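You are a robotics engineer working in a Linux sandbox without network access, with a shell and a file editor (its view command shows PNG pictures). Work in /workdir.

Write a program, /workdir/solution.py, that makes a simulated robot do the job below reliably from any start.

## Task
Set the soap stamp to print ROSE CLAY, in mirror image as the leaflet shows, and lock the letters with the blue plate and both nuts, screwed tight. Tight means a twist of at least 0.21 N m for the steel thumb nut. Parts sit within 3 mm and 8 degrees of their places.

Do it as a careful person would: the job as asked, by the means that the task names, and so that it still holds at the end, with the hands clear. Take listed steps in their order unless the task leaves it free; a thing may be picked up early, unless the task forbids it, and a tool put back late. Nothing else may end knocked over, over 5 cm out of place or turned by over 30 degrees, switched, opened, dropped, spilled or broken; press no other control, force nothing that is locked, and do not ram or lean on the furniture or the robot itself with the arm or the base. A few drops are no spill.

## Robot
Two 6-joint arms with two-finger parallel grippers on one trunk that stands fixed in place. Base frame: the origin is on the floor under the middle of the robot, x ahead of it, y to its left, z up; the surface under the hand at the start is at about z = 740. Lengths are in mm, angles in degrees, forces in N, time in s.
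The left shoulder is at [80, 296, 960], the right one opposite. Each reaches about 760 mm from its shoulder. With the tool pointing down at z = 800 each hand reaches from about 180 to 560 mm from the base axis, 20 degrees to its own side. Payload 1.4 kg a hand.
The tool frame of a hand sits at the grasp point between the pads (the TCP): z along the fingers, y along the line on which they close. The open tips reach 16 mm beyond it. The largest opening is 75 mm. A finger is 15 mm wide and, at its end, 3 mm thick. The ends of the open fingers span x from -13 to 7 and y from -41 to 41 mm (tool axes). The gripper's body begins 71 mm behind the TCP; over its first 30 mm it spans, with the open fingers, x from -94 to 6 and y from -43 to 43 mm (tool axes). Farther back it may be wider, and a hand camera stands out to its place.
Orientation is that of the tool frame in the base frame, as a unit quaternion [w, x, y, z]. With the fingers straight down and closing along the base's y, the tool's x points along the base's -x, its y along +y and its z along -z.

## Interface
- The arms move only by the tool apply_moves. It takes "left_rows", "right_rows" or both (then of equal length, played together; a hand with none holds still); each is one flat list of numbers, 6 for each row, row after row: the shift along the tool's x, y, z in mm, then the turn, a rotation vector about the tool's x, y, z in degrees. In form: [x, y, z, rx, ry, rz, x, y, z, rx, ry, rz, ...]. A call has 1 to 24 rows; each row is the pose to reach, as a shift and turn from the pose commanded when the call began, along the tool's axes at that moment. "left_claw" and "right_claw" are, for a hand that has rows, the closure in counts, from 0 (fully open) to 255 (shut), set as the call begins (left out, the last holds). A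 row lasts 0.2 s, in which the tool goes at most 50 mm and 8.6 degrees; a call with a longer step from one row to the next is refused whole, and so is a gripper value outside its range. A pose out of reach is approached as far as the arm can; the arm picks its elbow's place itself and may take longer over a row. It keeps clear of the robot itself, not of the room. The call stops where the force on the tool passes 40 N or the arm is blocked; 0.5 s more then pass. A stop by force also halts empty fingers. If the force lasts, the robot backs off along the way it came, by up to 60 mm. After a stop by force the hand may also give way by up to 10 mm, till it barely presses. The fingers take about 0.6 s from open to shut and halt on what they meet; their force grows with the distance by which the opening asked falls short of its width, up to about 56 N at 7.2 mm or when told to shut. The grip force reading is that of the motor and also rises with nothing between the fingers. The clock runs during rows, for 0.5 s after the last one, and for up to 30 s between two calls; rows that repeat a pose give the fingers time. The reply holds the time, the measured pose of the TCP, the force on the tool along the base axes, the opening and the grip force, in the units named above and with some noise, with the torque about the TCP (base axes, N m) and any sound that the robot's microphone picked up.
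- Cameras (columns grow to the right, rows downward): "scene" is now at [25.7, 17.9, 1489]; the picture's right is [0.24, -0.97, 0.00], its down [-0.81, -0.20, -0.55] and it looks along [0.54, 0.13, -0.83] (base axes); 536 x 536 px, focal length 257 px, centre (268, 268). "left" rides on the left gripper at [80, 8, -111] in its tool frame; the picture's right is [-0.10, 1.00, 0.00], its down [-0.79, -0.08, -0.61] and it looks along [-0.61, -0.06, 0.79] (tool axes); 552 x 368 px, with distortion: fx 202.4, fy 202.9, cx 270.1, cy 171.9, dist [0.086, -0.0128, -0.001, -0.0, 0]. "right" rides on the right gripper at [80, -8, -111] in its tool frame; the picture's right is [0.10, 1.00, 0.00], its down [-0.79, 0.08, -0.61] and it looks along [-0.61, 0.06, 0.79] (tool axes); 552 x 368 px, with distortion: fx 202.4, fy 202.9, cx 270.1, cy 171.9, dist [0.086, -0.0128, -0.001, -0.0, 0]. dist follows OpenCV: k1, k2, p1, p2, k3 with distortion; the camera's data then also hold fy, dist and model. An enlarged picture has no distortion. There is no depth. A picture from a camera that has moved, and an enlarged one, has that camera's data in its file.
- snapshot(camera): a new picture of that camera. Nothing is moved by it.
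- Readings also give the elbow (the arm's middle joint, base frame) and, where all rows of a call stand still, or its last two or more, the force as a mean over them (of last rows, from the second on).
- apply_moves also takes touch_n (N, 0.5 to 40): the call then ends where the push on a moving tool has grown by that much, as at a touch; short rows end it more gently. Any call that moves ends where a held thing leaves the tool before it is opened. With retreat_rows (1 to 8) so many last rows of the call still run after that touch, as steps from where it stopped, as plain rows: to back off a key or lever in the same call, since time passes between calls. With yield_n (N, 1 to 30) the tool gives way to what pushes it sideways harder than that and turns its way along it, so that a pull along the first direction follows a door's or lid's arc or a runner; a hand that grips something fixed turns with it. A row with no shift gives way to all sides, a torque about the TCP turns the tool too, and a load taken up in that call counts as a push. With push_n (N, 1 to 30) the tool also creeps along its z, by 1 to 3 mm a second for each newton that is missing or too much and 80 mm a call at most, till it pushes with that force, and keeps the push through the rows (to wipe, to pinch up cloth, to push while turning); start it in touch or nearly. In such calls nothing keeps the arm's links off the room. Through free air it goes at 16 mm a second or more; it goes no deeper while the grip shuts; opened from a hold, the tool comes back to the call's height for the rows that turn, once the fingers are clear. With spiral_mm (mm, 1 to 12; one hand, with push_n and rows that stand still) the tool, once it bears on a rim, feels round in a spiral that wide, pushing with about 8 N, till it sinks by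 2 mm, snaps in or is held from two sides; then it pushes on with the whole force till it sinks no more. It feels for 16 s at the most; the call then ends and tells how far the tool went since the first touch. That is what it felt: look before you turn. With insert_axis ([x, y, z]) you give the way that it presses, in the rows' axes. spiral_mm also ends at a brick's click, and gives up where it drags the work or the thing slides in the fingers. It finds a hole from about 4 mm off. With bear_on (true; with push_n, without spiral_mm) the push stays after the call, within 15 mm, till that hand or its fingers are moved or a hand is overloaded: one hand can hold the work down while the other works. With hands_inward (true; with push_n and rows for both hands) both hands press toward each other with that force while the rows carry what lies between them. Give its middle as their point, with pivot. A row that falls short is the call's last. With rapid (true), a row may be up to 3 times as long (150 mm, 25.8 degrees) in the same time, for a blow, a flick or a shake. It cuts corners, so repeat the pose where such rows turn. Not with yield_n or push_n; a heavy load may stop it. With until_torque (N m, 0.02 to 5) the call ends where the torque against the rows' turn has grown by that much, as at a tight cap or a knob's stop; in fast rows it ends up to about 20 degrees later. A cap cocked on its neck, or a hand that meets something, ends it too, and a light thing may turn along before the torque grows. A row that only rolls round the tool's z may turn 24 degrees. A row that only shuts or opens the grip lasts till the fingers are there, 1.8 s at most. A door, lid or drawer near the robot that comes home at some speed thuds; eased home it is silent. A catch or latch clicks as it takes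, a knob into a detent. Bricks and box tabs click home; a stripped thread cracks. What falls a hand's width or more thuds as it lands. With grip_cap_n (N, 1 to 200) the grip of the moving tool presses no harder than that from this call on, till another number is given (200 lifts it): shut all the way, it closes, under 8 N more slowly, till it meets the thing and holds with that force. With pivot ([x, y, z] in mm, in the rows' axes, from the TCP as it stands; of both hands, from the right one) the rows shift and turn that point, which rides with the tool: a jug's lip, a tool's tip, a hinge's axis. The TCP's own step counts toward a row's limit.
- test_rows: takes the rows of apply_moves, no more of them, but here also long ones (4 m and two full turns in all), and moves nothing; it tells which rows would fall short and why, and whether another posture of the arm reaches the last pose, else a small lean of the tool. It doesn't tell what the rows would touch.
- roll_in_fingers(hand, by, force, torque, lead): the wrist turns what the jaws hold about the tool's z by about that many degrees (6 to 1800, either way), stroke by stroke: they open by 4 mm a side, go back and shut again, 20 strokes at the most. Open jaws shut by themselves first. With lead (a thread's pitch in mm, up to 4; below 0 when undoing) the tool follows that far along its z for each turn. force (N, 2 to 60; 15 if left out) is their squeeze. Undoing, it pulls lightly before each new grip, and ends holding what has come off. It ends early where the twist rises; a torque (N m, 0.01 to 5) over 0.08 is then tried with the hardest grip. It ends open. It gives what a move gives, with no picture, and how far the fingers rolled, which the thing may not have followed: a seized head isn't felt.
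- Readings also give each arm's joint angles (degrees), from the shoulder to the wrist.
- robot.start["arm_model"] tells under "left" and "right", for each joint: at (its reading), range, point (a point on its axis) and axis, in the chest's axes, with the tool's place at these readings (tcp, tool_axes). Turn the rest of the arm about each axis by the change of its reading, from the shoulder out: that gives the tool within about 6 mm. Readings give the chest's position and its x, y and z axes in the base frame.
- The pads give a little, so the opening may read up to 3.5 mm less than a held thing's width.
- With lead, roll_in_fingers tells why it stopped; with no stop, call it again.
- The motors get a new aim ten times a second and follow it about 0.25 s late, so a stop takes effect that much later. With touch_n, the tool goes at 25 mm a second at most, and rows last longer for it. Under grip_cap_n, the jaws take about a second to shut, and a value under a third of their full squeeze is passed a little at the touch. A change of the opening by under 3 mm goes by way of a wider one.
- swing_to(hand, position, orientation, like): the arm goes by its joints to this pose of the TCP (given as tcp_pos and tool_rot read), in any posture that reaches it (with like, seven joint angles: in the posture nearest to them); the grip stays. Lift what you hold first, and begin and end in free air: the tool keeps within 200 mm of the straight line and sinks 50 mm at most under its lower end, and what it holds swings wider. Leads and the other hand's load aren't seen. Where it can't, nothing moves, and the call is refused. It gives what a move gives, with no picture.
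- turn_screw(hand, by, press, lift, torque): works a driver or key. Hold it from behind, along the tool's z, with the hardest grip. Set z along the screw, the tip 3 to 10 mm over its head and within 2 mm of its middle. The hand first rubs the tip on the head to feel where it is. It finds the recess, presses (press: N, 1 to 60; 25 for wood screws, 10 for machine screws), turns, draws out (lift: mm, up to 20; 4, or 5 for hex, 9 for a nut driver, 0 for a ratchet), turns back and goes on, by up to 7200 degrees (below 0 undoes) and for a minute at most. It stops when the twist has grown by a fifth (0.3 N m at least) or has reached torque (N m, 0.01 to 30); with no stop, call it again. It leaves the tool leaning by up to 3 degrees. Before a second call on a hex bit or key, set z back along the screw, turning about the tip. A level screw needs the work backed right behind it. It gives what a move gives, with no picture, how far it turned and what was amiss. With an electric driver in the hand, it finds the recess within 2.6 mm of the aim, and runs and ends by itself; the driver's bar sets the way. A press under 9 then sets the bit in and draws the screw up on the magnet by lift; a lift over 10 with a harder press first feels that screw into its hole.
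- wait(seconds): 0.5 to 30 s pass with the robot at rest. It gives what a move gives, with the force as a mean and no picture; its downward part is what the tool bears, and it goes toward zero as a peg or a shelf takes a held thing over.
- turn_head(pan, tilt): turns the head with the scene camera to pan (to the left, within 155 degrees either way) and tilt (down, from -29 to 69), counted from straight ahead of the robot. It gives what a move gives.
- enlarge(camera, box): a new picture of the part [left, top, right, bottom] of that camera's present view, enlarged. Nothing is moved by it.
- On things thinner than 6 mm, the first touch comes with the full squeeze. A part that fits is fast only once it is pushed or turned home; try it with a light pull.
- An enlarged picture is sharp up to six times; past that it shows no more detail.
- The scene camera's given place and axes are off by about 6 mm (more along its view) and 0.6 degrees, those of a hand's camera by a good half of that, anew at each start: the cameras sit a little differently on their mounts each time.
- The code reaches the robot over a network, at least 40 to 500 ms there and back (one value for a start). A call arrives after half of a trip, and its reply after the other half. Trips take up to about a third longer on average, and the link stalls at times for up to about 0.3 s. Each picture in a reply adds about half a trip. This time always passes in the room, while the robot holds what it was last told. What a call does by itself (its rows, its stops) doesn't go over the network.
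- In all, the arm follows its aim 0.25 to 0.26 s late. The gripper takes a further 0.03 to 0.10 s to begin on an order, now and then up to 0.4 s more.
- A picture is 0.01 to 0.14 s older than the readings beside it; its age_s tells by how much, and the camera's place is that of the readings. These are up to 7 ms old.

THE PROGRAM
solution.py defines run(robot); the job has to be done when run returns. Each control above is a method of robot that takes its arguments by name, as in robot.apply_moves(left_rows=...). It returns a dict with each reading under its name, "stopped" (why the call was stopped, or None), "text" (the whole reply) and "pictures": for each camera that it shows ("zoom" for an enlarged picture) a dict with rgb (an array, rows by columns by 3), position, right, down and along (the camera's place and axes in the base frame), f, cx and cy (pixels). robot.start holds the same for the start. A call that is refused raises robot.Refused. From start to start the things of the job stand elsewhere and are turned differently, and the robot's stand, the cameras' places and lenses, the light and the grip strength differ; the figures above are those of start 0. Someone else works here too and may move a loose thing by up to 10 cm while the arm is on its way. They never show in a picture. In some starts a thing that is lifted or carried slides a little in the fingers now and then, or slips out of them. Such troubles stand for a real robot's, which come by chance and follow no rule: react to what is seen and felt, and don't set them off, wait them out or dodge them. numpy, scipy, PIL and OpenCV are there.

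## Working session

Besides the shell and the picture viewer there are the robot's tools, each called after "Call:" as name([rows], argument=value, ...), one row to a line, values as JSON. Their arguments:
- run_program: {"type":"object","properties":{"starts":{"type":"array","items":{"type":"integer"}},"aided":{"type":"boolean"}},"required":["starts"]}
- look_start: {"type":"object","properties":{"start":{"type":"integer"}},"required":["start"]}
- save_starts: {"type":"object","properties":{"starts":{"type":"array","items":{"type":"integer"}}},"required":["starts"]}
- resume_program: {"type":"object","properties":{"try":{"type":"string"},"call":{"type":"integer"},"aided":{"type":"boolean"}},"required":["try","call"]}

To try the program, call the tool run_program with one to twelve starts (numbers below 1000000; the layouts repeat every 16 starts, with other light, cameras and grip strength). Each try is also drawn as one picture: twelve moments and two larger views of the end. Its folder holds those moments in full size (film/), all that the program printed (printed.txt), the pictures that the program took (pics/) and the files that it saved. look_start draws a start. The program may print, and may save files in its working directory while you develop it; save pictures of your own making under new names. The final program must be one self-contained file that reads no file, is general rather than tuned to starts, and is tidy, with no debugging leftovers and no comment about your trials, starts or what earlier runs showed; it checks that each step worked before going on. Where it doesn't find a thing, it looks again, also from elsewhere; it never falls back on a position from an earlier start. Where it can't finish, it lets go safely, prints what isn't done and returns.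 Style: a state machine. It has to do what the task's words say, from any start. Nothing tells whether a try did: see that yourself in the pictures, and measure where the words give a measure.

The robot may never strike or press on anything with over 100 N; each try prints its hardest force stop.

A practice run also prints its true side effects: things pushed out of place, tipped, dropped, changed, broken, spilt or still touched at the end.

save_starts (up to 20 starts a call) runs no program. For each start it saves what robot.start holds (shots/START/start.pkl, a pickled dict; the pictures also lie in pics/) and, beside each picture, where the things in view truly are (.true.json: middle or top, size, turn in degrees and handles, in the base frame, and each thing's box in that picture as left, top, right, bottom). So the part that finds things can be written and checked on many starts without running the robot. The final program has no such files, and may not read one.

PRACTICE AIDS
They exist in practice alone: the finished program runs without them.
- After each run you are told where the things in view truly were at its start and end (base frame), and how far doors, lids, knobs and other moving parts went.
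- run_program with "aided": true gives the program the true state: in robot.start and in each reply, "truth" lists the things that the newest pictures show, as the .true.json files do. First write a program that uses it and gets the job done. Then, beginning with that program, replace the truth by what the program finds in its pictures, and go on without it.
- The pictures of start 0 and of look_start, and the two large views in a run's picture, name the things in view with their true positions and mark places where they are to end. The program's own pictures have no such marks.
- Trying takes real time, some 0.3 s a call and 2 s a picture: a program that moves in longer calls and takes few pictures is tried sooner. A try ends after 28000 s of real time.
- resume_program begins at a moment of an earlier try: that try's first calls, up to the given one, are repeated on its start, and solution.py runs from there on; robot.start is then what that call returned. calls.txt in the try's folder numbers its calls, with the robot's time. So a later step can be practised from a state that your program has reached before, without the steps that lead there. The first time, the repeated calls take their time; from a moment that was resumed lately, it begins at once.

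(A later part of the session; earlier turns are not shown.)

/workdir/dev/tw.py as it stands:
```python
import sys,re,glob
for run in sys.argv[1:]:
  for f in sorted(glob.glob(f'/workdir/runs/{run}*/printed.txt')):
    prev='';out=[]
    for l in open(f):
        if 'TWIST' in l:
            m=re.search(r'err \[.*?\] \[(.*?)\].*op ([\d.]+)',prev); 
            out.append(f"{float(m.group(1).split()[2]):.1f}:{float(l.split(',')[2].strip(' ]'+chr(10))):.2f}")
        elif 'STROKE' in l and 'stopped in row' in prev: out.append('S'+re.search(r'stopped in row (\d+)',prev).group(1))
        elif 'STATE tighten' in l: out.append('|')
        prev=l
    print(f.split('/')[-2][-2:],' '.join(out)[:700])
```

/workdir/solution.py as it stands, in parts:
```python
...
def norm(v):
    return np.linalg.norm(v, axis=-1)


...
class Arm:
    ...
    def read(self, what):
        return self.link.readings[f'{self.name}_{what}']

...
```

Call:
run_program(starts=[132,133,134,135,136,137,138,139,140,141,142,143])

```text
start 132: the program ran to its end; ended at 964 s after 417 calls; force stops 0; side effects: none; picture: runs/039_start132/film.png
truly, at the start (base frame, mm): stamp holder middle [609.0, 49.0, 759.0], turned 173.0 degrees; letter r block middle [348.0, 293.0, 755.0], turned 11.0 degrees; letter o block middle [386.0, 223.0, 755.0], turned 2.0 degrees; letter s block middle [608.0, 126.0, 755.0], turned -8.0 degrees; letter e block middle [522.0, 458.0, 755.0], turned -36.0 degrees; letter c block middle [518.0, 376.0, 755.0], turned -13.0 degrees; letter l block middle [548.0, 147.0, 755.0], turned -33.0 degrees; letter a block middle [480.0, 109.0, 755.0], turned -168.0 degrees; letter y block middle [588.0, -72.0, 755.0], turned -170.0 degrees; keeper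 plate middle [488.0, -161.0, 759.0], turned -119.0 degrees; steel thumb nut middle [468.0, 17.0, 749.0], turned -13.0 degrees; steel thumb nut middle [444.0, 168.0, 749.0], turned 138.0 degrees; letter k block middle [468.0, 345.0, 755.0], turned -90.0 degrees; plate rest middle [488.0, -161.0, 748.0], turned -119.0 degrees
truly, at the end (base frame, mm): stamp holder middle [386.0, 95.0, 759.0], turned 170.0 degrees; letter r block middle [355.0, 83.0, 766.0], turned 170.0 degrees; letter o block middle [373.0, 80.0, 766.0], turned -10.0 degrees; letter s block middle [392.0, 77.0, 766.0], turned -10.0 degrees; letter e block middle [410.0, 73.0, 766.0], turned 170.0 degrees; letter c block middle [360.0, 117.0, 766.0], turned 170.0 degrees; letter l block middle [379.0, 114.0, 766.0], turned 170.0 degrees; letter a block middle [398.0, 110.0, 766.0], turned 170.0 degrees; letter y block middle [417.0, 107.0, 766.0], turned 170.0 degrees; keeper plate middle [386.0, 95.0, 766.0], turned 170.0 degrees; steel thumb nut middle [315.0, 108.0, 778.0], turned 27.0 degrees; steel thumb nut middle [457.0, 83.0, 778.0], turned -174.0 degrees; letter k block middle [468.0, 345.0, 755.0], turned -90.0 degrees; letter t block middle [598.0, 345.0, 755.0], turned -90.0 degrees

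start 133: the program ran to its end; ended at 683 s after 339 calls; force stops 0; side effects: none; picture: runs/039_start133/film.png
truly, at the start (base frame, mm): stamp holder middle [423.0, -98.0, 759.0], turned -18.0 degrees; letter r block middle [449.0, 106.0, 755.0], turned -7.0 degrees; letter o block middle [642.0, 429.0, 755.0], turned 156.0 degrees; letter s block middle [537.0, 115.0, 755.0], turned 79.0 degrees; letter e block middle [628.0, 199.0, 755.0], turned 27.0 degrees; letter c block middle [568.0, 256.0, 755.0], turned -11.0 degrees; letter l block middle [615.0, 268.0, 755.0], turned 166.0 degrees; letter a block middle [522.0, 315.0, 755.0], turned -159.0 degrees; letter y block middle [502.0, 73.0, 755.0], turned -161.0 degrees; keeper plate middle [624.0, -56.0, 759.0], turned -105.0 degrees; steel thumb nut middle [522.0, 174.0, 749.0], turned -115.0 degrees; steel thumb nut middle [380.0, -203.0, 749.0], turned 149.0 degrees; letter k block middle [468.0, 345.0, 755.0], turned -90.0 degrees; plate rest middle [624.0, -56.0, 748.0], turned -105.0 degrees; letter t block middle [598.0, 345.0, 755.0], turned -90.0 degrees
truly, at the end (base frame, mm): stamp holder middle [423.0, -97.0, 759.0], turned -18.0 degrees; letter r block middle [455.0, -90.0, 766.0], turned -18.0 degrees; letter o block middle [437.0, -84.0, 766.0], turned 162.0 degrees; letter s block middle [419.0, -78.0, 766.0], turned 162.0 degrees; letter e block middle [401.0, -73.0, 766.0], turned -18.0 degrees; letter c block middle [444.0, -122.0, 766.0], turned -18.0 degrees; letter l block middle [426.0, -116.0, 766.0], turned -18.0 degrees; letter a block middle [408.0, -111.0, 766.0], turned -18.0 degrees; letter y block middle [390.0, -105.0, 766.0], turned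 -18.0 degrees; keeper plate middle [422.0, -98.0, 766.0], turned 162.0 degrees; steel thumb nut middle [491.0, -120.0, 778.0], turned -16.0 degrees; steel thumb nut middle [354.0, -75.0, 778.0], turned -98.0 degrees; letter k block middle [468.0, 345.0, 755.0], turned -90.0 degrees; letter t block middle [598.0, 345.0, 755.0], turned -90.0 degrees

start 134: the program ran to its end; ended at 730 s after 374 calls; force stops 0; side effects: none; picture: runs/039_start134/film.png
truly, at the start (base frame, mm): stamp holder middle [533.0, 189.0, 759.0], turned -11.0 degrees; letter r block middle [391.0, 192.0, 755.0], turned 89.0 degrees; letter o block middle [572.0, 310.0, 755.0], turned -31.0 degrees; letter s block middle [650.0, -152.0, 755.0], turned 83.0 degrees; letter e block middle [383.0, 294.0, 755.0], turned -24.0 degrees; letter c block middle [305.0, 174.0, 755.0], turned -34.0 degrees; letter l block middle [328.0, 36.0, 755.0], turned 116.0 degrees; letter a block middle [618.0, 427.0, 755.0], turned 11.0 degrees; letter y block middle [405.0, -9.0, 755.0], turned -105.0 degrees; keeper plate middle [561.0, -52.0, 759.0], turned -101.0 degrees; steel thumb nut middle [470.0, 61.0, 749.0], turned -101.0 degrees; steel thumb nut middle [354.0, -54.0, 749.0], turned 87.0 degrees; letter k block middle [468.0, 345.0, 755.0], turned -90.0 degrees; letter t block middle [598.0, 345.0, 755.0], turned -90.0 degrees; plate rest middle [561.0, -52.0, 748.0], turned -101.0 degrees
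truly, at the end (base frame, mm): stamp holder middle [444.0, 208.0, 759.0], turned -12.0 degrees; letter r block middle [475.0, 219.0, 766.0], turned -12.0 degrees; letter o block middle [457.0, 223.0, 766.0], turned -12.0 degrees; letter s block middle [438.0, 227.0, 766.0], turned -12.0 degrees; letter e block middle [420.0, 231.0, 766.0], turned -12.0 degrees; letter c block middle [469.0, 186.0, 766.0], turned -12.0 degrees; letter l block middle [450.0, 190.0, 766.0], turned -12.0 degrees; letter a block middle [431.0, 194.0, 766.0], turned -12.0 degrees; letter y block middle [413.0, 197.0, 766.0], turned -12.0 degrees; keeper plate middle [443.0, 208.0, 766.0], turned -12.0 degrees; steel thumb nut middle [515.0, 193.0, 778.0], turned -38.0 degrees; steel thumb nut middle [374.0, 223.0, 778.0], turned 148.0 degrees; letter k block middle [468.0, 345.0, 755.0], turned -90.0 degrees; letter t block middle [598.0, 345.0, 755.0], turned -90.0 degrees

start 135: the program ran to its end; ended at 738 s after 374 calls; force stops 0; side effects: none; picture: runs/039_start135/film.png
truly, at the start (base frame, mm): stamp holder middle [289.0, 150.0, 759.0], turned 88.0 degrees; letter r block middle [628.0, 168.0, 755.0], turned -140.0 degrees; letter o block middle [380.0, -25.0, 755.0], turned 119.0 degrees; letter s block middle [648.0, -16.0, 755.0], turned -3.0 degrees; letter e block middle [491.0, 10.0, 755.0], turned 107.0 degrees; letter c block middle [545.0, 438.0, 755.0], turned -2.0 degrees; letter l block middle [561.0, -31.0, 755.0], turned -136.0 degrees; letter a block middle [435.0, 203.0, 755.0], turned 149.0 degrees; letter y block middle [578.0, 32.0, 755.0], turned -9.0 degrees; keeper plate middle [481.0, -127.0, 759.0], turned -72.0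 degrees; steel thumb nut middle [481.0, 180.0, 749.0], turned -28.0 degrees; steel thumb nut middle [538.0, 142.0, 749.0], turned 102.0 degrees; plate rest middle [481.0, -127.0, 748.0], turned -72.0 degrees; letter k block middle [468.0, 345.0, 755.0], turned -90.0 degrees; letter t block middle [598.0, 345.0, 755.0], turned -90.0 degrees
truly, at the end (base frame, mm): stamp holder middle [289.0, 150.0, 759.0], turned 88.0 degrees; letter r block middle [273.0, 178.0, 766.0], turned 88.0 degrees; letter o block middle [272.0, 159.0, 766.0], turned 88.0 degrees; letter s block middle [272.0, 141.0, 766.0], turned -92.0 degrees; letter e block middle [271.0, 122.0, 766.0], turned 88.0 degrees; letter c block middle [307.0, 178.0, 766.0], turned 89.0 degrees; letter l block middle [306.0, 159.0, 766.0], turned 88.0 degrees; letter a block middle [306.0, 140.0, 766.0], turned 88.0 degrees; letter y block middle [305.0, 121.0, 766.0], turned 88.0 degrees; keeper plate middle [289.0, 149.0, 766.0], turned -92.0 degrees; steel thumb nut middle [287.0, 78.0, 778.0], turned 3.0 degrees; steel thumb nut middle [291.0, 222.0, 778.0], turned 158.0 degrees; letter k block middle [468.0, 345.0, 755.0], turned -90.0 degrees; letter t block middle [598.0, 345.0, 755.0], turned -90.0 degrees
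pick: the jaws have missed O

start 136: the program ran to its end; ended at 793 s after 399 calls; force stops 0; side effects: none; picture: runs/039_start136/film.png
truly, at the start (base frame, mm): stamp holder middle [449.0, -120.0, 759.0], turned 65.0 degrees; letter r block middle [697.0, 307.0, 755.0], turned -123.0 degrees; letter o block middle [439.0, 163.0, 755.0], turned 97.0 degrees; letter s block middle [472.0, 119.0, 755.0], turned -125.0 degrees; letter e block middle [607.0, 195.0, 755.0], turned -69.0 degrees; letter c block middle [537.0, 305.0, 755.0], turned 166.0 degrees; letter l block middle [348.0, 35.0, 755.0], turned 44.0 degrees; letter a block middle [550.0, 123.0, 755.0], turned 121.0 degrees; letter y block middle [596.0, 139.0, 755.0], turned -145.0 degrees; keeper plate middle [581.0, -199.0, 759.0], turned -92.0 degrees; steel thumb nut middle [485.0, -343.0, 749.0], turned 54.0 degrees; steel thumb nut middle [562.0, -61.0, 749.0], turned -42.0 degrees; letter k block middle [468.0, 295.0, 755.0], turned -90.0 degrees; plate rest middle [581.0, -199.0, 748.0], turned -92.0 degrees; letter t block middle [598.0, 295.0, 755.0], turned -90.0 degrees
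truly, at the end (base frame, mm): stamp holder middle [449.0, -121.0, 759.0], turned 65.0 degrees; letter r block middle [446.0, -88.0, 766.0], turned 65.0 degrees; letter o block middle [438.0, -105.0, 766.0], turned 65.0 degrees; letter s block middle [430.0, -122.0, 766.0], turned -115.0 degrees; letter e block middle [421.0, -139.0, 766.0], turned 65.0 degrees; letter c block middle [476.0, -102.0, 766.0], turned 65.0 degrees; letter l block middle [468.0, -119.0, 766.0], turned 65.0 degrees; letter a block middle [460.0, -136.0, 766.0], turned 65.0 degrees; letter y block middle [452.0, -154.0, 766.0], turned 65.0 degrees; keeper plate middle [449.0, -121.0, 766.0], turned -115.0 degrees; steel thumb nut middle [418.0, -186.0, 778.0], turned 149.0 degrees; steel thumb nut middle [480.0, -56.0, 778.0], turned 46.0 degrees; letter k block middle [468.0, 295.0, 755.0], turned -90.0 degrees; letter t block middle [598.0, 295.0, 755.0], turned -90.0 degrees
pick: the jaws have missed E

start 137: the program ran to its end; ended at 822 s after 405 calls; force stops 0; side effects: none; picture: runs/039_start137/film.png
truly, at the start (base frame, mm): stamp holder middle [527.0, 111.0, 759.0], turned 2.0 degrees; letter r block middle [653.0, 48.0, 755.0], turned -123.0 degrees; letter o block middle [608.0, -31.0, 755.0], turned -89.0 degrees; letter s block middle [637.0, -65.0, 755.0], turned -167.0 degrees; letter e block middle [416.0, 188.0, 755.0], turned -172.0 degrees; letter c block middle [523.0, 292.0, 755.0], turned 50.0 degrees; letter l block middle [393.0, 111.0, 755.0], turned -77.0 degrees; letter a block middle [545.0, 347.0, 755.0], turned 40.0 degrees; letter y block middle [340.0, 121.0, 755.0], turned 78.0 degrees; keeper plate middle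 [514.0, -127.0, 759.0], turned -117.0 degrees; steel thumb nut middle [346.0, 45.0, 749.0], turned 118.0 degrees; steel thumb nut middle [466.0, 11.0, 749.0], turned -145.0 degrees; letter k block middle [468.0, 345.0, 755.0], turned -90.0 degrees; plate rest middle [514.0, -127.0, 748.0], turned -117.0 degrees; letter t block middle [598.0, 345.0, 755.0], turned -90.0 degrees
truly, at the end (base frame, mm): stamp holder middle [455.0, 162.0, 759.0], turned -21.0 degrees; letter r block middle [487.0, 168.0, 766.0], turned -21.0 degrees; letter o block middle [469.0, 174.0, 766.0], turned 159.0 degrees; letter s block middle [452.0, 181.0, 766.0], turned -20.0 degrees; letter e block middle [434.0, 188.0, 766.0], turned -20.0 degrees; letter c block middle [475.0, 136.0, 766.0], turned -21.0 degrees; letter l block middle [458.0, 143.0, 766.0], turned -21.0 degrees; letter a block middle [440.0, 149.0, 766.0], turned -21.0 degrees; letter y block middle [422.0, 156.0, 766.0], turned -21.0 degrees; keeper plate middle [454.0, 162.0, 766.0], turned -21.0 degrees; steel thumb nut middle [522.0, 137.0, 778.0], turned 175.0 degrees; steel thumb nut middle [387.0, 187.0, 778.0], turned -8.0 degrees; letter k block middle [468.0, 345.0, 755.0], turned -90.0 degrees; letter t block middle [598.0, 345.0, 755.0], turned -90.0 degrees

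start 138: the program ran to its end; ended at 936 s after 449 calls; force stops 0; side effects: none; picture: runs/039_start138/film.png
truly, at the start (base frame, mm): stamp holder middle [529.0, 83.0, 759.0], turned 140.0 degrees; letter r block middle [504.0, 332.0, 755.0], turned 131.0 degrees; letter o block middle [625.0, 216.0, 755.0], turned -162.0 degrees; letter s block middle [676.0, 65.0, 755.0], turned 112.0 degrees; letter e block middle [475.0, 264.0, 755.0], turned -83.0 degrees; letter c block middle [431.0, 318.0, 755.0], turned 149.0 degrees; letter l block middle [348.0, 121.0, 755.0], turned 81.0 degrees; letter a block middle [589.0, 381.0, 755.0], turned 133.0 degrees; letter y block middle [575.0, 219.0, 755.0], turned -136.0 degrees; keeper plate middle [626.0, -114.0, 759.0], turned -94.0 degrees; steel thumb nut middle [332.0, -103.0, 749.0], turned 43.0 degrees; steel thumb nut middle [477.0, -155.0, 749.0], turned 154.0 degrees; letter k block middle [468.0, 345.0, 755.0], turned -90.0 degrees; letter t block middle [598.0, 345.0, 755.0], turned -90.0 degrees; plate rest middle [626.0, -114.0, 748.0], turned -94.0 degrees
truly, at the end (base frame, mm): stamp holder middle [428.0, 176.0, 759.0], turned 149.0 degrees; letter r block middle [395.0, 176.0, 766.0], turned 148.0 degrees; letter o block middle [411.0, 166.0, 766.0], turned 149.0 degrees; letter s block middle [427.0, 157.0, 766.0], turned -31.0 degrees; letter e block middle [443.0, 147.0, 766.0], turned 149.0 degrees; letter c block middle [412.0, 205.0, 766.0], turned 148.0 degrees; letter l block middle [428.0, 195.0, 766.0], turned 149.0 degrees; letter a block middle [444.0, 185.0, 766.0], turned 149.0 degrees; letter y block middle [461.0, 175.0, 766.0], turned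 149.0 degrees; keeper plate middle [428.0, 176.0, 766.0], turned 149.0 degrees; steel thumb nut middle [366.0, 213.0, 778.0], turned -63.0 degrees; steel thumb nut middle [489.0, 138.0, 778.0], turned 130.0 degrees; letter k block middle [468.0, 345.0, 755.0], turned -90.0 degrees; letter t block middle [598.0, 345.0, 755.0], turned -90.0 degrees
set_plate: stopped in row 6 (left hand): the held thing left the tool; the commanded pose is now the measured one
pick: stopped in row 8 (right hand): the held thing left the tool; the commanded pose is now the measured one
start_nut: holder is not where it was

start 139: the program ran to its end; ended at 731 s after 379 calls; force stops 0; side effects: none; picture: runs/039_start139/film.png
truly, at the start (base frame, mm): stamp holder middle [503.0, 94.0, 759.0], turned -4.0 degrees; letter r block middle [523.0, 290.0, 755.0], turned -42.0 degrees; letter s block middle [414.0, -91.0, 755.0], turned -96.0 degrees; letter e block middle [473.0, -54.0, 755.0], turned -167.0 degrees; letter c block middle [683.0, 3.0, 755.0], turned -57.0 degrees; letter l block middle [356.0, 183.0, 755.0], turned -41.0 degrees; letter a block middle [492.0, -10.0, 755.0], turned -135.0 degrees; letter y block middle [512.0, -58.0, 755.0], turned 56.0 degrees; keeper plate middle [599.0, -217.0, 759.0], turned -75.0 degrees; steel thumb nut middle [602.0, -39.0, 749.0], turned -62.0 degrees; steel thumb nut middle [471.0, -266.0, 749.0], turned -24.0 degrees; letter k block middle [468.0, 245.0, 755.0], turned -90.0 degrees; letter t block middle [598.0, 245.0, 755.0], turned -90.0 degrees
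truly, at the end (base frame, mm): stamp holder middle [412.0, 24.0, 759.0], turned 22.0 degrees; letter r block middle [432.0, 50.0, 766.0], turned 22.0 degrees; letter o block middle [415.0, 43.0, 766.0], turned -158.0 degrees; letter s block middle [397.0, 36.0, 766.0], turned -158.0 degrees; letter e block middle [379.0, 29.0, 766.0], turned 22.0 degrees; letter c block middle [445.0, 19.0, 766.0], turned 22.0 degrees; letter l block middle [427.0, 12.0, 766.0], turned 22.0 degrees; letter a block middle [410.0, 5.0, 766.0], turned 22.0 degrees; letter y block middle [392.0, -3.0, 766.0], turned 22.0 degrees; keeper plate middle [412.0, 24.0, 766.0], turned 22.0 degrees; steel thumb nut middle [479.0, 51.0, 778.0], turned -121.0 degrees; steel thumb nut middle [345.0, -3.0, 778.0], turned 98.0 degrees; letter k block middle [468.0, 245.0, 755.0], turned -90.0 degrees
pick: nut 2 is not where it was

start 140: the program ran to its end; ended at 895 s after 482 calls; force stops 0; side effects: none; picture: runs/039_start140/film.png
truly, at the start (base frame, mm): stamp holder middle [519.0, 52.0, 759.0], turned 80.0 degrees; letter r block middle [394.0, 76.0, 755.0], turned -117.0 degrees; letter o block middle [678.0, -18.0, 755.0], turned 57.0 degrees; letter s block middle [510.0, -201.0, 755.0], turned 171.0 degrees; letter e block middle [626.0, 95.0, 755.0], turned 109.0 degrees; letter c block middle [525.0, 190.0, 755.0], turned -75.0 degrees; letter l block middle [689.0, 54.0, 755.0], turned -106.0 degrees; letter a block middle [458.0, -169.0, 755.0], turned -18.0 degrees; letter y block middle [379.0, -85.0, 755.0], turned 65.0 degrees; keeper plate middle [584.0, -177.0, 759.0], turned -80.0 degrees; steel thumb nut middle [444.0, -333.0,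 749.0], turned -178.0 degrees; steel thumb nut middle [461.0, -113.0, 749.0], turned -172.0 degrees; letter k block middle [468.0, 245.0, 755.0], turned -90.0 degrees; letter t block middle [598.0, 245.0, 755.0], turned -90.0 degrees
truly, at the end (base frame, mm): stamp holder middle [382.0, 55.0, 759.0], turned 20.0 degrees; letter r block middle [403.0, 80.0, 766.0], turned 20.0 degrees; letter o block middle [386.0, 74.0, 766.0], turned -160.0 degrees; letter s block middle [368.0, 67.0, 766.0], turned -160.0 degrees; letter e block middle [350.0, 61.0, 766.0], turned 20.0 degrees; letter c block middle [415.0, 48.0, 766.0], turned 20.0 degrees; letter l block middle [397.0, 42.0, 766.0], turned 20.0 degrees; letter a block middle [379.0, 36.0, 766.0], turned 20.0 degrees; letter y block middle [362.0, 29.0, 766.0], turned 20.0 degrees; keeper plate middle [382.0, 54.0, 766.0], turned -160.0 degrees; steel thumb nut middle [315.0, 30.0, 778.0], turned -51.0 degrees; steel thumb nut middle [450.0, 79.0, 778.0], turned -45.0 degrees; letter k block middle [468.0, 245.0, 755.0], turned -90.0 degrees
pick: the jaws have missed O
pick: plate is not where it was

start 141: the program ran to its end; ended at 792 s after 371 calls; force stops 0; side effects: none; picture: runs/039_start141/film.png
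truly, at the start (base frame, mm): stamp holder middle [322.0, -101.0, 759.0], turned 172.0 degrees; letter r block middle [445.0, 101.0, 755.0], turned 21.0 degrees; letter o block middle [645.0, 74.0, 755.0], turned 29.0 degrees; letter s block middle [467.0, 64.0, 755.0], turned 108.0 degrees; letter e block middle [606.0, 276.0, 755.0], turned 150.0 degrees; letter c block middle [492.0, 118.0, 755.0], turned -103.0 degrees; letter l block middle [537.0, 247.0, 755.0], turned 65.0 degrees; letter a block middle [562.0, 377.0, 755.0], turned -145.0 degrees; letter y block middle [711.0, 352.0, 755.0], turned 60.0 degrees; keeper plate middle [573.0, 10.0, 759.0], turned -82.0 degrees; steel thumb nut middle [416.0, 45.0, 749.0], turned -140.0 degrees; steel thumb nut middle [467.0, 209.0, 749.0], turned 11.0 degrees; letter k block middle [468.0, 345.0, 755.0], turned -90.0 degrees; plate rest middle [573.0, 10.0, 748.0], turned -82.0 degrees; letter t block middle [598.0, 345.0, 755.0], turned -90.0 degrees
truly, at the end (base frame, mm): stamp holder middle [322.0, -100.0, 759.0], turned 171.0 degrees; letter r block middle [291.0, -113.0, 766.0], turned 171.0 degrees; letter o block middle [310.0, -116.0, 766.0], turned -9.0 degrees; letter s block middle [328.0, -119.0, 766.0], turned 171.0 degrees; letter e block middle [347.0, -122.0, 766.0], turned 171.0 degrees; letter c block middle [296.0, -79.0, 766.0], turned 171.0 degrees; letter l block middle [315.0, -82.0, 766.0], turned 171.0 degrees; letter a block middle [334.0, -85.0, 766.0], turned 171.0 degrees; letter y block middle [353.0, -88.0, 766.0], turned 171.0 degrees; keeper plate middle [323.0, -100.0, 766.0], turned 171.0 degrees; steel thumb nut middle [393.0, -112.0, 778.0], turned -37.0 degrees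; steel thumb nut middle [251.0, -89.0, 778.0], turned -24.0 degrees; letter k block middle [468.0, 345.0, 755.0], turned -90.0 degrees; letter t block middle [598.0, 345.0, 755.0], turned -90.0 degrees
pick: nut 2 is not where it was

start 142: the program ran to its end; ended at 751 s after 353 calls; force stops 0; side effects: none; picture: runs/039_start142/film.png
truly, at the start (base frame, mm): stamp holder middle [457.0, 39.0, 759.0], turned 90.0 degrees; letter r block middle [531.0, 168.0, 755.0], turned 85.0 degrees; letter o block middle [623.0, 48.0, 755.0], turned 53.0 degrees; letter s block middle [590.0, -48.0, 755.0], turned -179.0 degrees; letter e block middle [648.0, 96.0, 755.0], turned 51.0 degrees; letter c block middle [674.0, 37.0, 755.0], turned 6.0 degrees; letter l block middle [491.0, 201.0, 755.0], turned -83.0 degrees; letter a block middle [430.0, 249.0, 755.0], turned -151.0 degrees; letter y block middle [356.0, 101.0, 755.0], turned 52.0 degrees; keeper plate middle [545.0, -194.0, 759.0], turned -65.0 degrees; steel thumb nut middle [644.0, -122.0, 749.0], turned -15.0 degrees; steel thumb nut middle [363.0, -223.0, 749.0], turned 131.0 degrees; letter k block middle [468.0, 295.0, 755.0], turned -90.0 degrees; plate rest middle [545.0, -194.0, 748.0], turned -65.0 degrees; letter t block middle [598.0, 295.0, 755.0], turned -90.0 degrees
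truly, at the end (base frame, mm): stamp holder middle [414.0, 30.0, 759.0], turned 64.0 degrees; letter r block middle [411.0, 63.0, 766.0], turned 65.0 degrees; letter o block middle [403.0, 46.0, 766.0], turned -116.0 degrees; letter s block middle [395.0, 29.0, 766.0], turned -116.0 degrees; letter e block middle [387.0, 12.0, 766.0], turned 65.0 degrees; letter c block middle [442.0, 49.0, 766.0], turned 64.0 degrees; letter l block middle [433.0, 32.0, 766.0], turned 64.0 degrees; letter a block middle [425.0, 15.0, 766.0], turned 64.0 degrees; letter y block middle [417.0, -3.0, 766.0], turned 65.0 degrees; keeper plate middle [414.0, 30.0, 766.0], turned 64.0 degrees; steel thumb nut middle [445.0, 95.0, 778.0], turned -131.0 degrees; steel thumb nut middle [383.0, -35.0, 778.0], turned -113.0 degrees; letter k block middle [468.0, 295.0, 755.0], turned -90.0 degrees; letter t block middle [598.0, 295.0, 755.0], turned -90.0 degrees

start 143: the program ran to its end; ended at 696 s after 325 calls; force stops 0; side effects: none; picture: runs/039_start143/film.png
truly, at the start (base frame, mm): stamp holder middle [544.0, 126.0, 759.0], turned -137.0 degrees; letter r block middle [678.0, 206.0, 755.0], turned -44.0 degrees; letter o block middle [577.0, 254.0, 755.0], turned 29.0 degrees; letter s block middle [692.0, 115.0, 755.0], turned -27.0 degrees; letter e block middle [425.0, 371.0, 755.0], turned 116.0 degrees; letter c block middle [701.0, 469.0, 755.0], turned -67.0 degrees; letter l block middle [444.0, 316.0, 755.0], turned -84.0 degrees; letter a block middle [423.0, 205.0, 755.0], turned -117.0 degrees; letter y block middle [404.0, 471.0, 755.0], turned 80.0 degrees; keeper plate middle [598.0, -98.0, 759.0], turned -110.0 degrees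; steel thumb nut middle [340.0, -43.0, 749.0], turned 87.0 degrees; steel thumb nut middle [400.0, 24.0, 749.0], turned 157.0 degrees; plate rest middle [598.0, -98.0, 748.0], turned -110.0 degrees; letter k block middle [468.0, 395.0, 755.0], turned -90.0 degrees
truly, at the end (base frame, mm): stamp holder middle [430.0, 145.0, 759.0], turned -178.0 degrees; letter r block middle [402.0, 127.0, 766.0], turned -178.0 degrees; letter o block middle [421.0, 128.0, 766.0], turned 2.0 degrees; letter s block middle [440.0, 128.0, 766.0], turned 2.0 degrees; letter e block middle [460.0, 129.0, 766.0], turned -178.0 degrees; letter c block middle [401.0, 161.0, 766.0], turned -178.0 degrees; letter l block middle [421.0, 162.0, 766.0], turned -178.0 degrees; letter a block middle [439.0, 162.0, 766.0], turned -178.0 degrees; letter y block middle [458.0, 163.0, 766.0], turned -178.0 degrees; keeper plate middle [431.0, 145.0, 766.0], turned -178.0 degrees; steel thumb nut middle [358.0, 143.0, 778.0], turned 134.0 degrees; steel thumb nut middle [502.0, 147.0, 778.0], turned -146.0 degrees; letter k block middle [468.0, 395.0, 755.0], turned -90.0 degrees; letter t block middle [598.0, 395.0, 755.0], turned -90.0 degrees
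```

```bash
cd /workdir; cmp solution.py runs/039_start132/solution.py && cmp solution.py runs/039_start143/solution.py && echo "solution.py is the file that ran"; ls runs/039_start138; for s in 132 133 134 135 136 137 138 139 140 141 142 143; do echo "$s: $(cut -c1-90 runs/039_start$s/printed.txt | tr '\n' '|')"; done
python3 - <<'E'
from PIL import Image, ImageDraw
import glob
o=Image.new('RGB',(345*4,230*3))
for i,s in enumerate(range(132,144)):
    im=Image.open(sorted(glob.glob(f'/workdir/runs/039_start{s}/pics/*_zoom.png'))[-1]).convert('RGB').resize((345,230))
    ImageDraw.Draw(im).text((4,4),str(s),fill=(255,255,0)); o.paste(im,(345*(i%4),230*(i//4)))
o.save('/tmp/a.png')
E
```

```text
solution.py is the file that ran
calls.txt
film
film.png
pics
printed.txt
solution.py
132: 
133: 
134: 
135: pick: the jaws have missed O|
136: pick: the jaws have missed E|
137: 
138: set_plate: stopped in row 6 (left hand): the held thing left the tool; the commanded pose |pick: stopped in row 8 (right hand): the held thing left the tool; the commanded pose is n|start_nut: holder is not where it was|
139: pick: nut 2 is not where it was|
140: pick: the jaws have missed O|pick: plate is not where it was|
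141: pick: nut 2 is not where it was|
142: 
143: 
```

View /tmp/a.png

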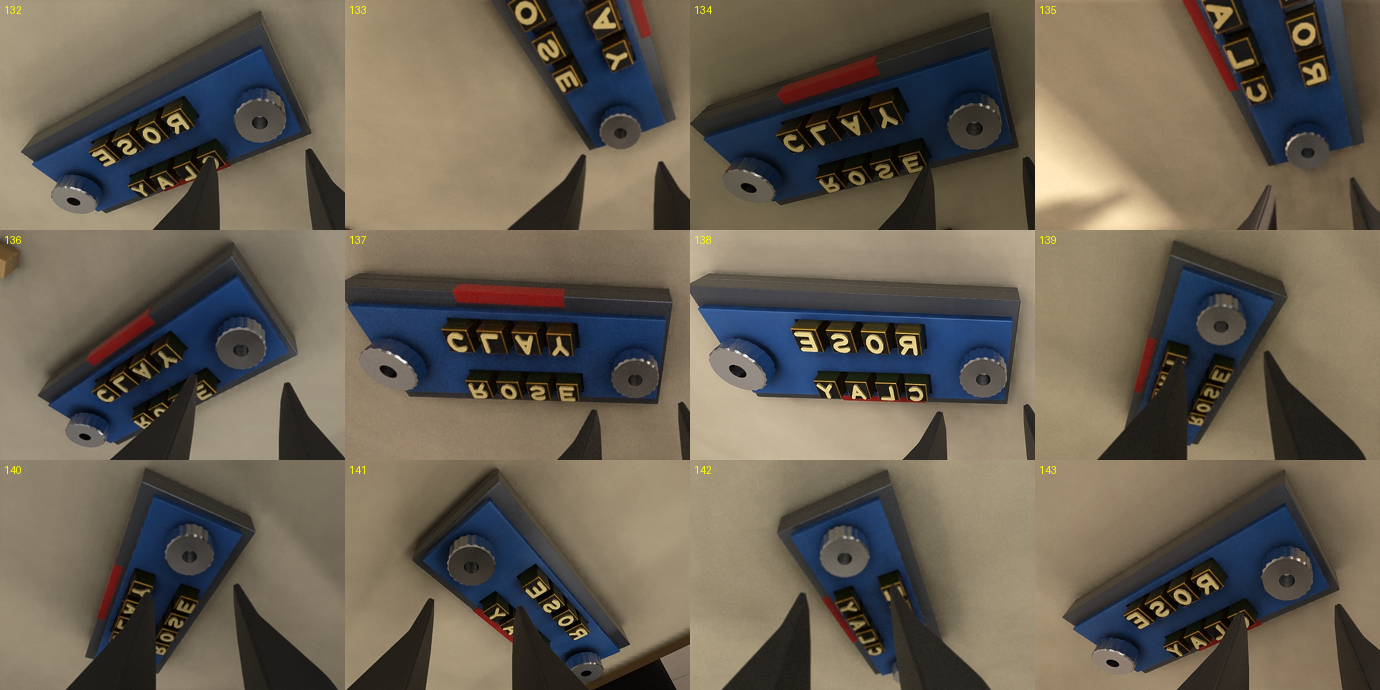

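```bash
cd /workdir; python3 - <<'E'
import numpy as np
# x y turn of: holder, R O S E C L A Y, plate, nut, nut (as told after run 039)
D={132:"386 95 170;355 83 170;373 80 -10;392 77 -10;410 73 170;360 117 170;379 114 170;398 110 170;417 107 170;386 95 170;315 108 0;457 83 0",
133:"423 -97 -18;455 -90 -18;437 -84 162;419 -78 162;401 -73 -18;444 -122 -18;426 -116 -18;408 -111 -18;390 -105 -18;422 -98 162;491 -120 0;354 -75 0",
134:"444 208 -12;475 219 -12;457 223 -12;438 227 -12;420 231 -12;469 186 -12;450 190 -12;431 194 -12;413 197 -12;443 208 -12;515 193 0;374 223 0",
135:"289 150 88;273 178 88;272 159 88;272 141 -92;271 122 88;307 178 89;306 159 88;306 140 88;305 121 88;289 149 -92;287 78 0;291 222 0",
136:"449 -121 65;446 -88 65;438 -105 65;430 -122 -115;421 -139 65;476 -102 65;468 -119 65;460 -136 65;452 -154 65;449 -121 -115;418 -186 0;480 -56 0",
137:"455 162 -21;487 168 -21;469 174 159;452 181 -20;434 188 -20;475 136 -21;458 143 -21;440 149 -21;422 156 -21;454 162 -21;522 137 0;387 187 0",
138:"428 176 149;395 176 148;411 166 149;427 157 -31;443 147 149;412 205 148;428 195 149;444 185 149;461 175 149;428 176 149;366 213 0;489 138 0",
139:"412 24 22;432 50 22;415 43 -158;397 36 -158;379 29 22;445 19 22;427 12 22;410 5 22;392 -3 22;412 24 22;479 51 0;345 -3 0",
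140:"382 55 20;403 80 20;386 74 -160;368 67 -160;350 61 20;415 48 20;397 42 20;379 36 20;362 29 20;382 54 -160;315 30 0;450 79 0",
141:"322 -100 171;291 -113 171;310 -116 -9;328 -119 171;347 -122 171;296 -79 171;315 -82 171;334 -85 171;353 -88 171;323 -100 171;393 -112 0;251 -89 0",
142:"414 30 64;411 63 65;403 46 -116;395 29 -116;387 12 65;442 49 64;433 32 64;425 15 64;417 -3 65;414 30 64;445 95 0;383 -35 0",
143:"430 145 -178;402 127 -178;421 128 2;440 128 2;460 129 -178;401 161 -178;421 162 -178;439 162 -178;458 163 -178;431 145 -178;358 143 0;502 147 0"}
want=[(28.5-19*i,y) for y in (17,-17) for i in range(4)]+[(0,0)]
for s,t in D.items():
    a=np.array([[float(v) for v in p.split()] for p in t.split(';')]); h=np.radians(a[0,2])
    loc=(a[1:,:2]-a[0,:2])@np.array([[np.cos(h),-np.sin(h)],[np.sin(h),np.cos(h)]])
    off=np.linalg.norm(loc-np.array(want+[(72*np.sign(x),0) for x in loc[9:,0]]),axis=1)
    period=np.array([360,180,180,360,360,360,360,360,180]); ang=abs((a[1:10,2]-a[0,2]+period/2)%period-period/2)
    print(s,'worst mm',off.max().round(1),'worst deg',ang.max(),'one nut on each stud',loc[9,0]*loc[10,0]<0)
E
python3 -c "import ast;ast.parse(open('/workdir/solution.py').read());print('parses')"; python3 dev/tw.py 038 | awk '{n=0; for(i=1;i<=NF;i++) if($i ~ /:/){split($i,a,":"); if(a[2]>0.4) {n++; v=v" "a[2]}}; printf "%s:%d ", $1, n} END{print "\nend twists:" v}'
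```

```text
132 worst mm 1.2 worst deg 0.0 one nut on each stud True
133 worst mm 1.4 worst deg 0.0 one nut on each stud True
134 worst mm 1.0 worst deg 0.0 one nut on each stud True
135 worst mm 1.1 worst deg 1.0 one nut on each stud True
136 worst mm 0.9 worst deg 0.0 one nut on each stud True
137 worst mm 1.1 worst deg 1.0 one nut on each stud True
138 worst mm 1.2 worst deg 1.0 one nut on each stud True
139 worst mm 0.6 worst deg 0.0 one nut on each stud True
140 worst mm 1.0 worst deg 0.0 one nut on each stud True
141 worst mm 1.0 worst deg 0.0 one nut on each stud True
142 worst mm 1.0 worst deg 1.0 one nut on each stud True
143 worst mm 1.1 worst deg 0.0 one nut on each stud True
parses
20:3 21:3 22:3 23:3 24:3 25:3 26:3 27:3 28:3 29:3 30:3 31:3 
end twists: 0.43 0.41 0.50 0.50 0.47 0.46 0.41 0.43 0.45 0.56 0.50 0.50 0.42 0.45 0.42 0.52 0.44 0.44 0.43 0.43 0.48 0.47 0.51 0.55 0.48 0.42 0.48 0.42 0.46 0.44 0.51 0.48 0.45 0.41 0.43 0.44
```

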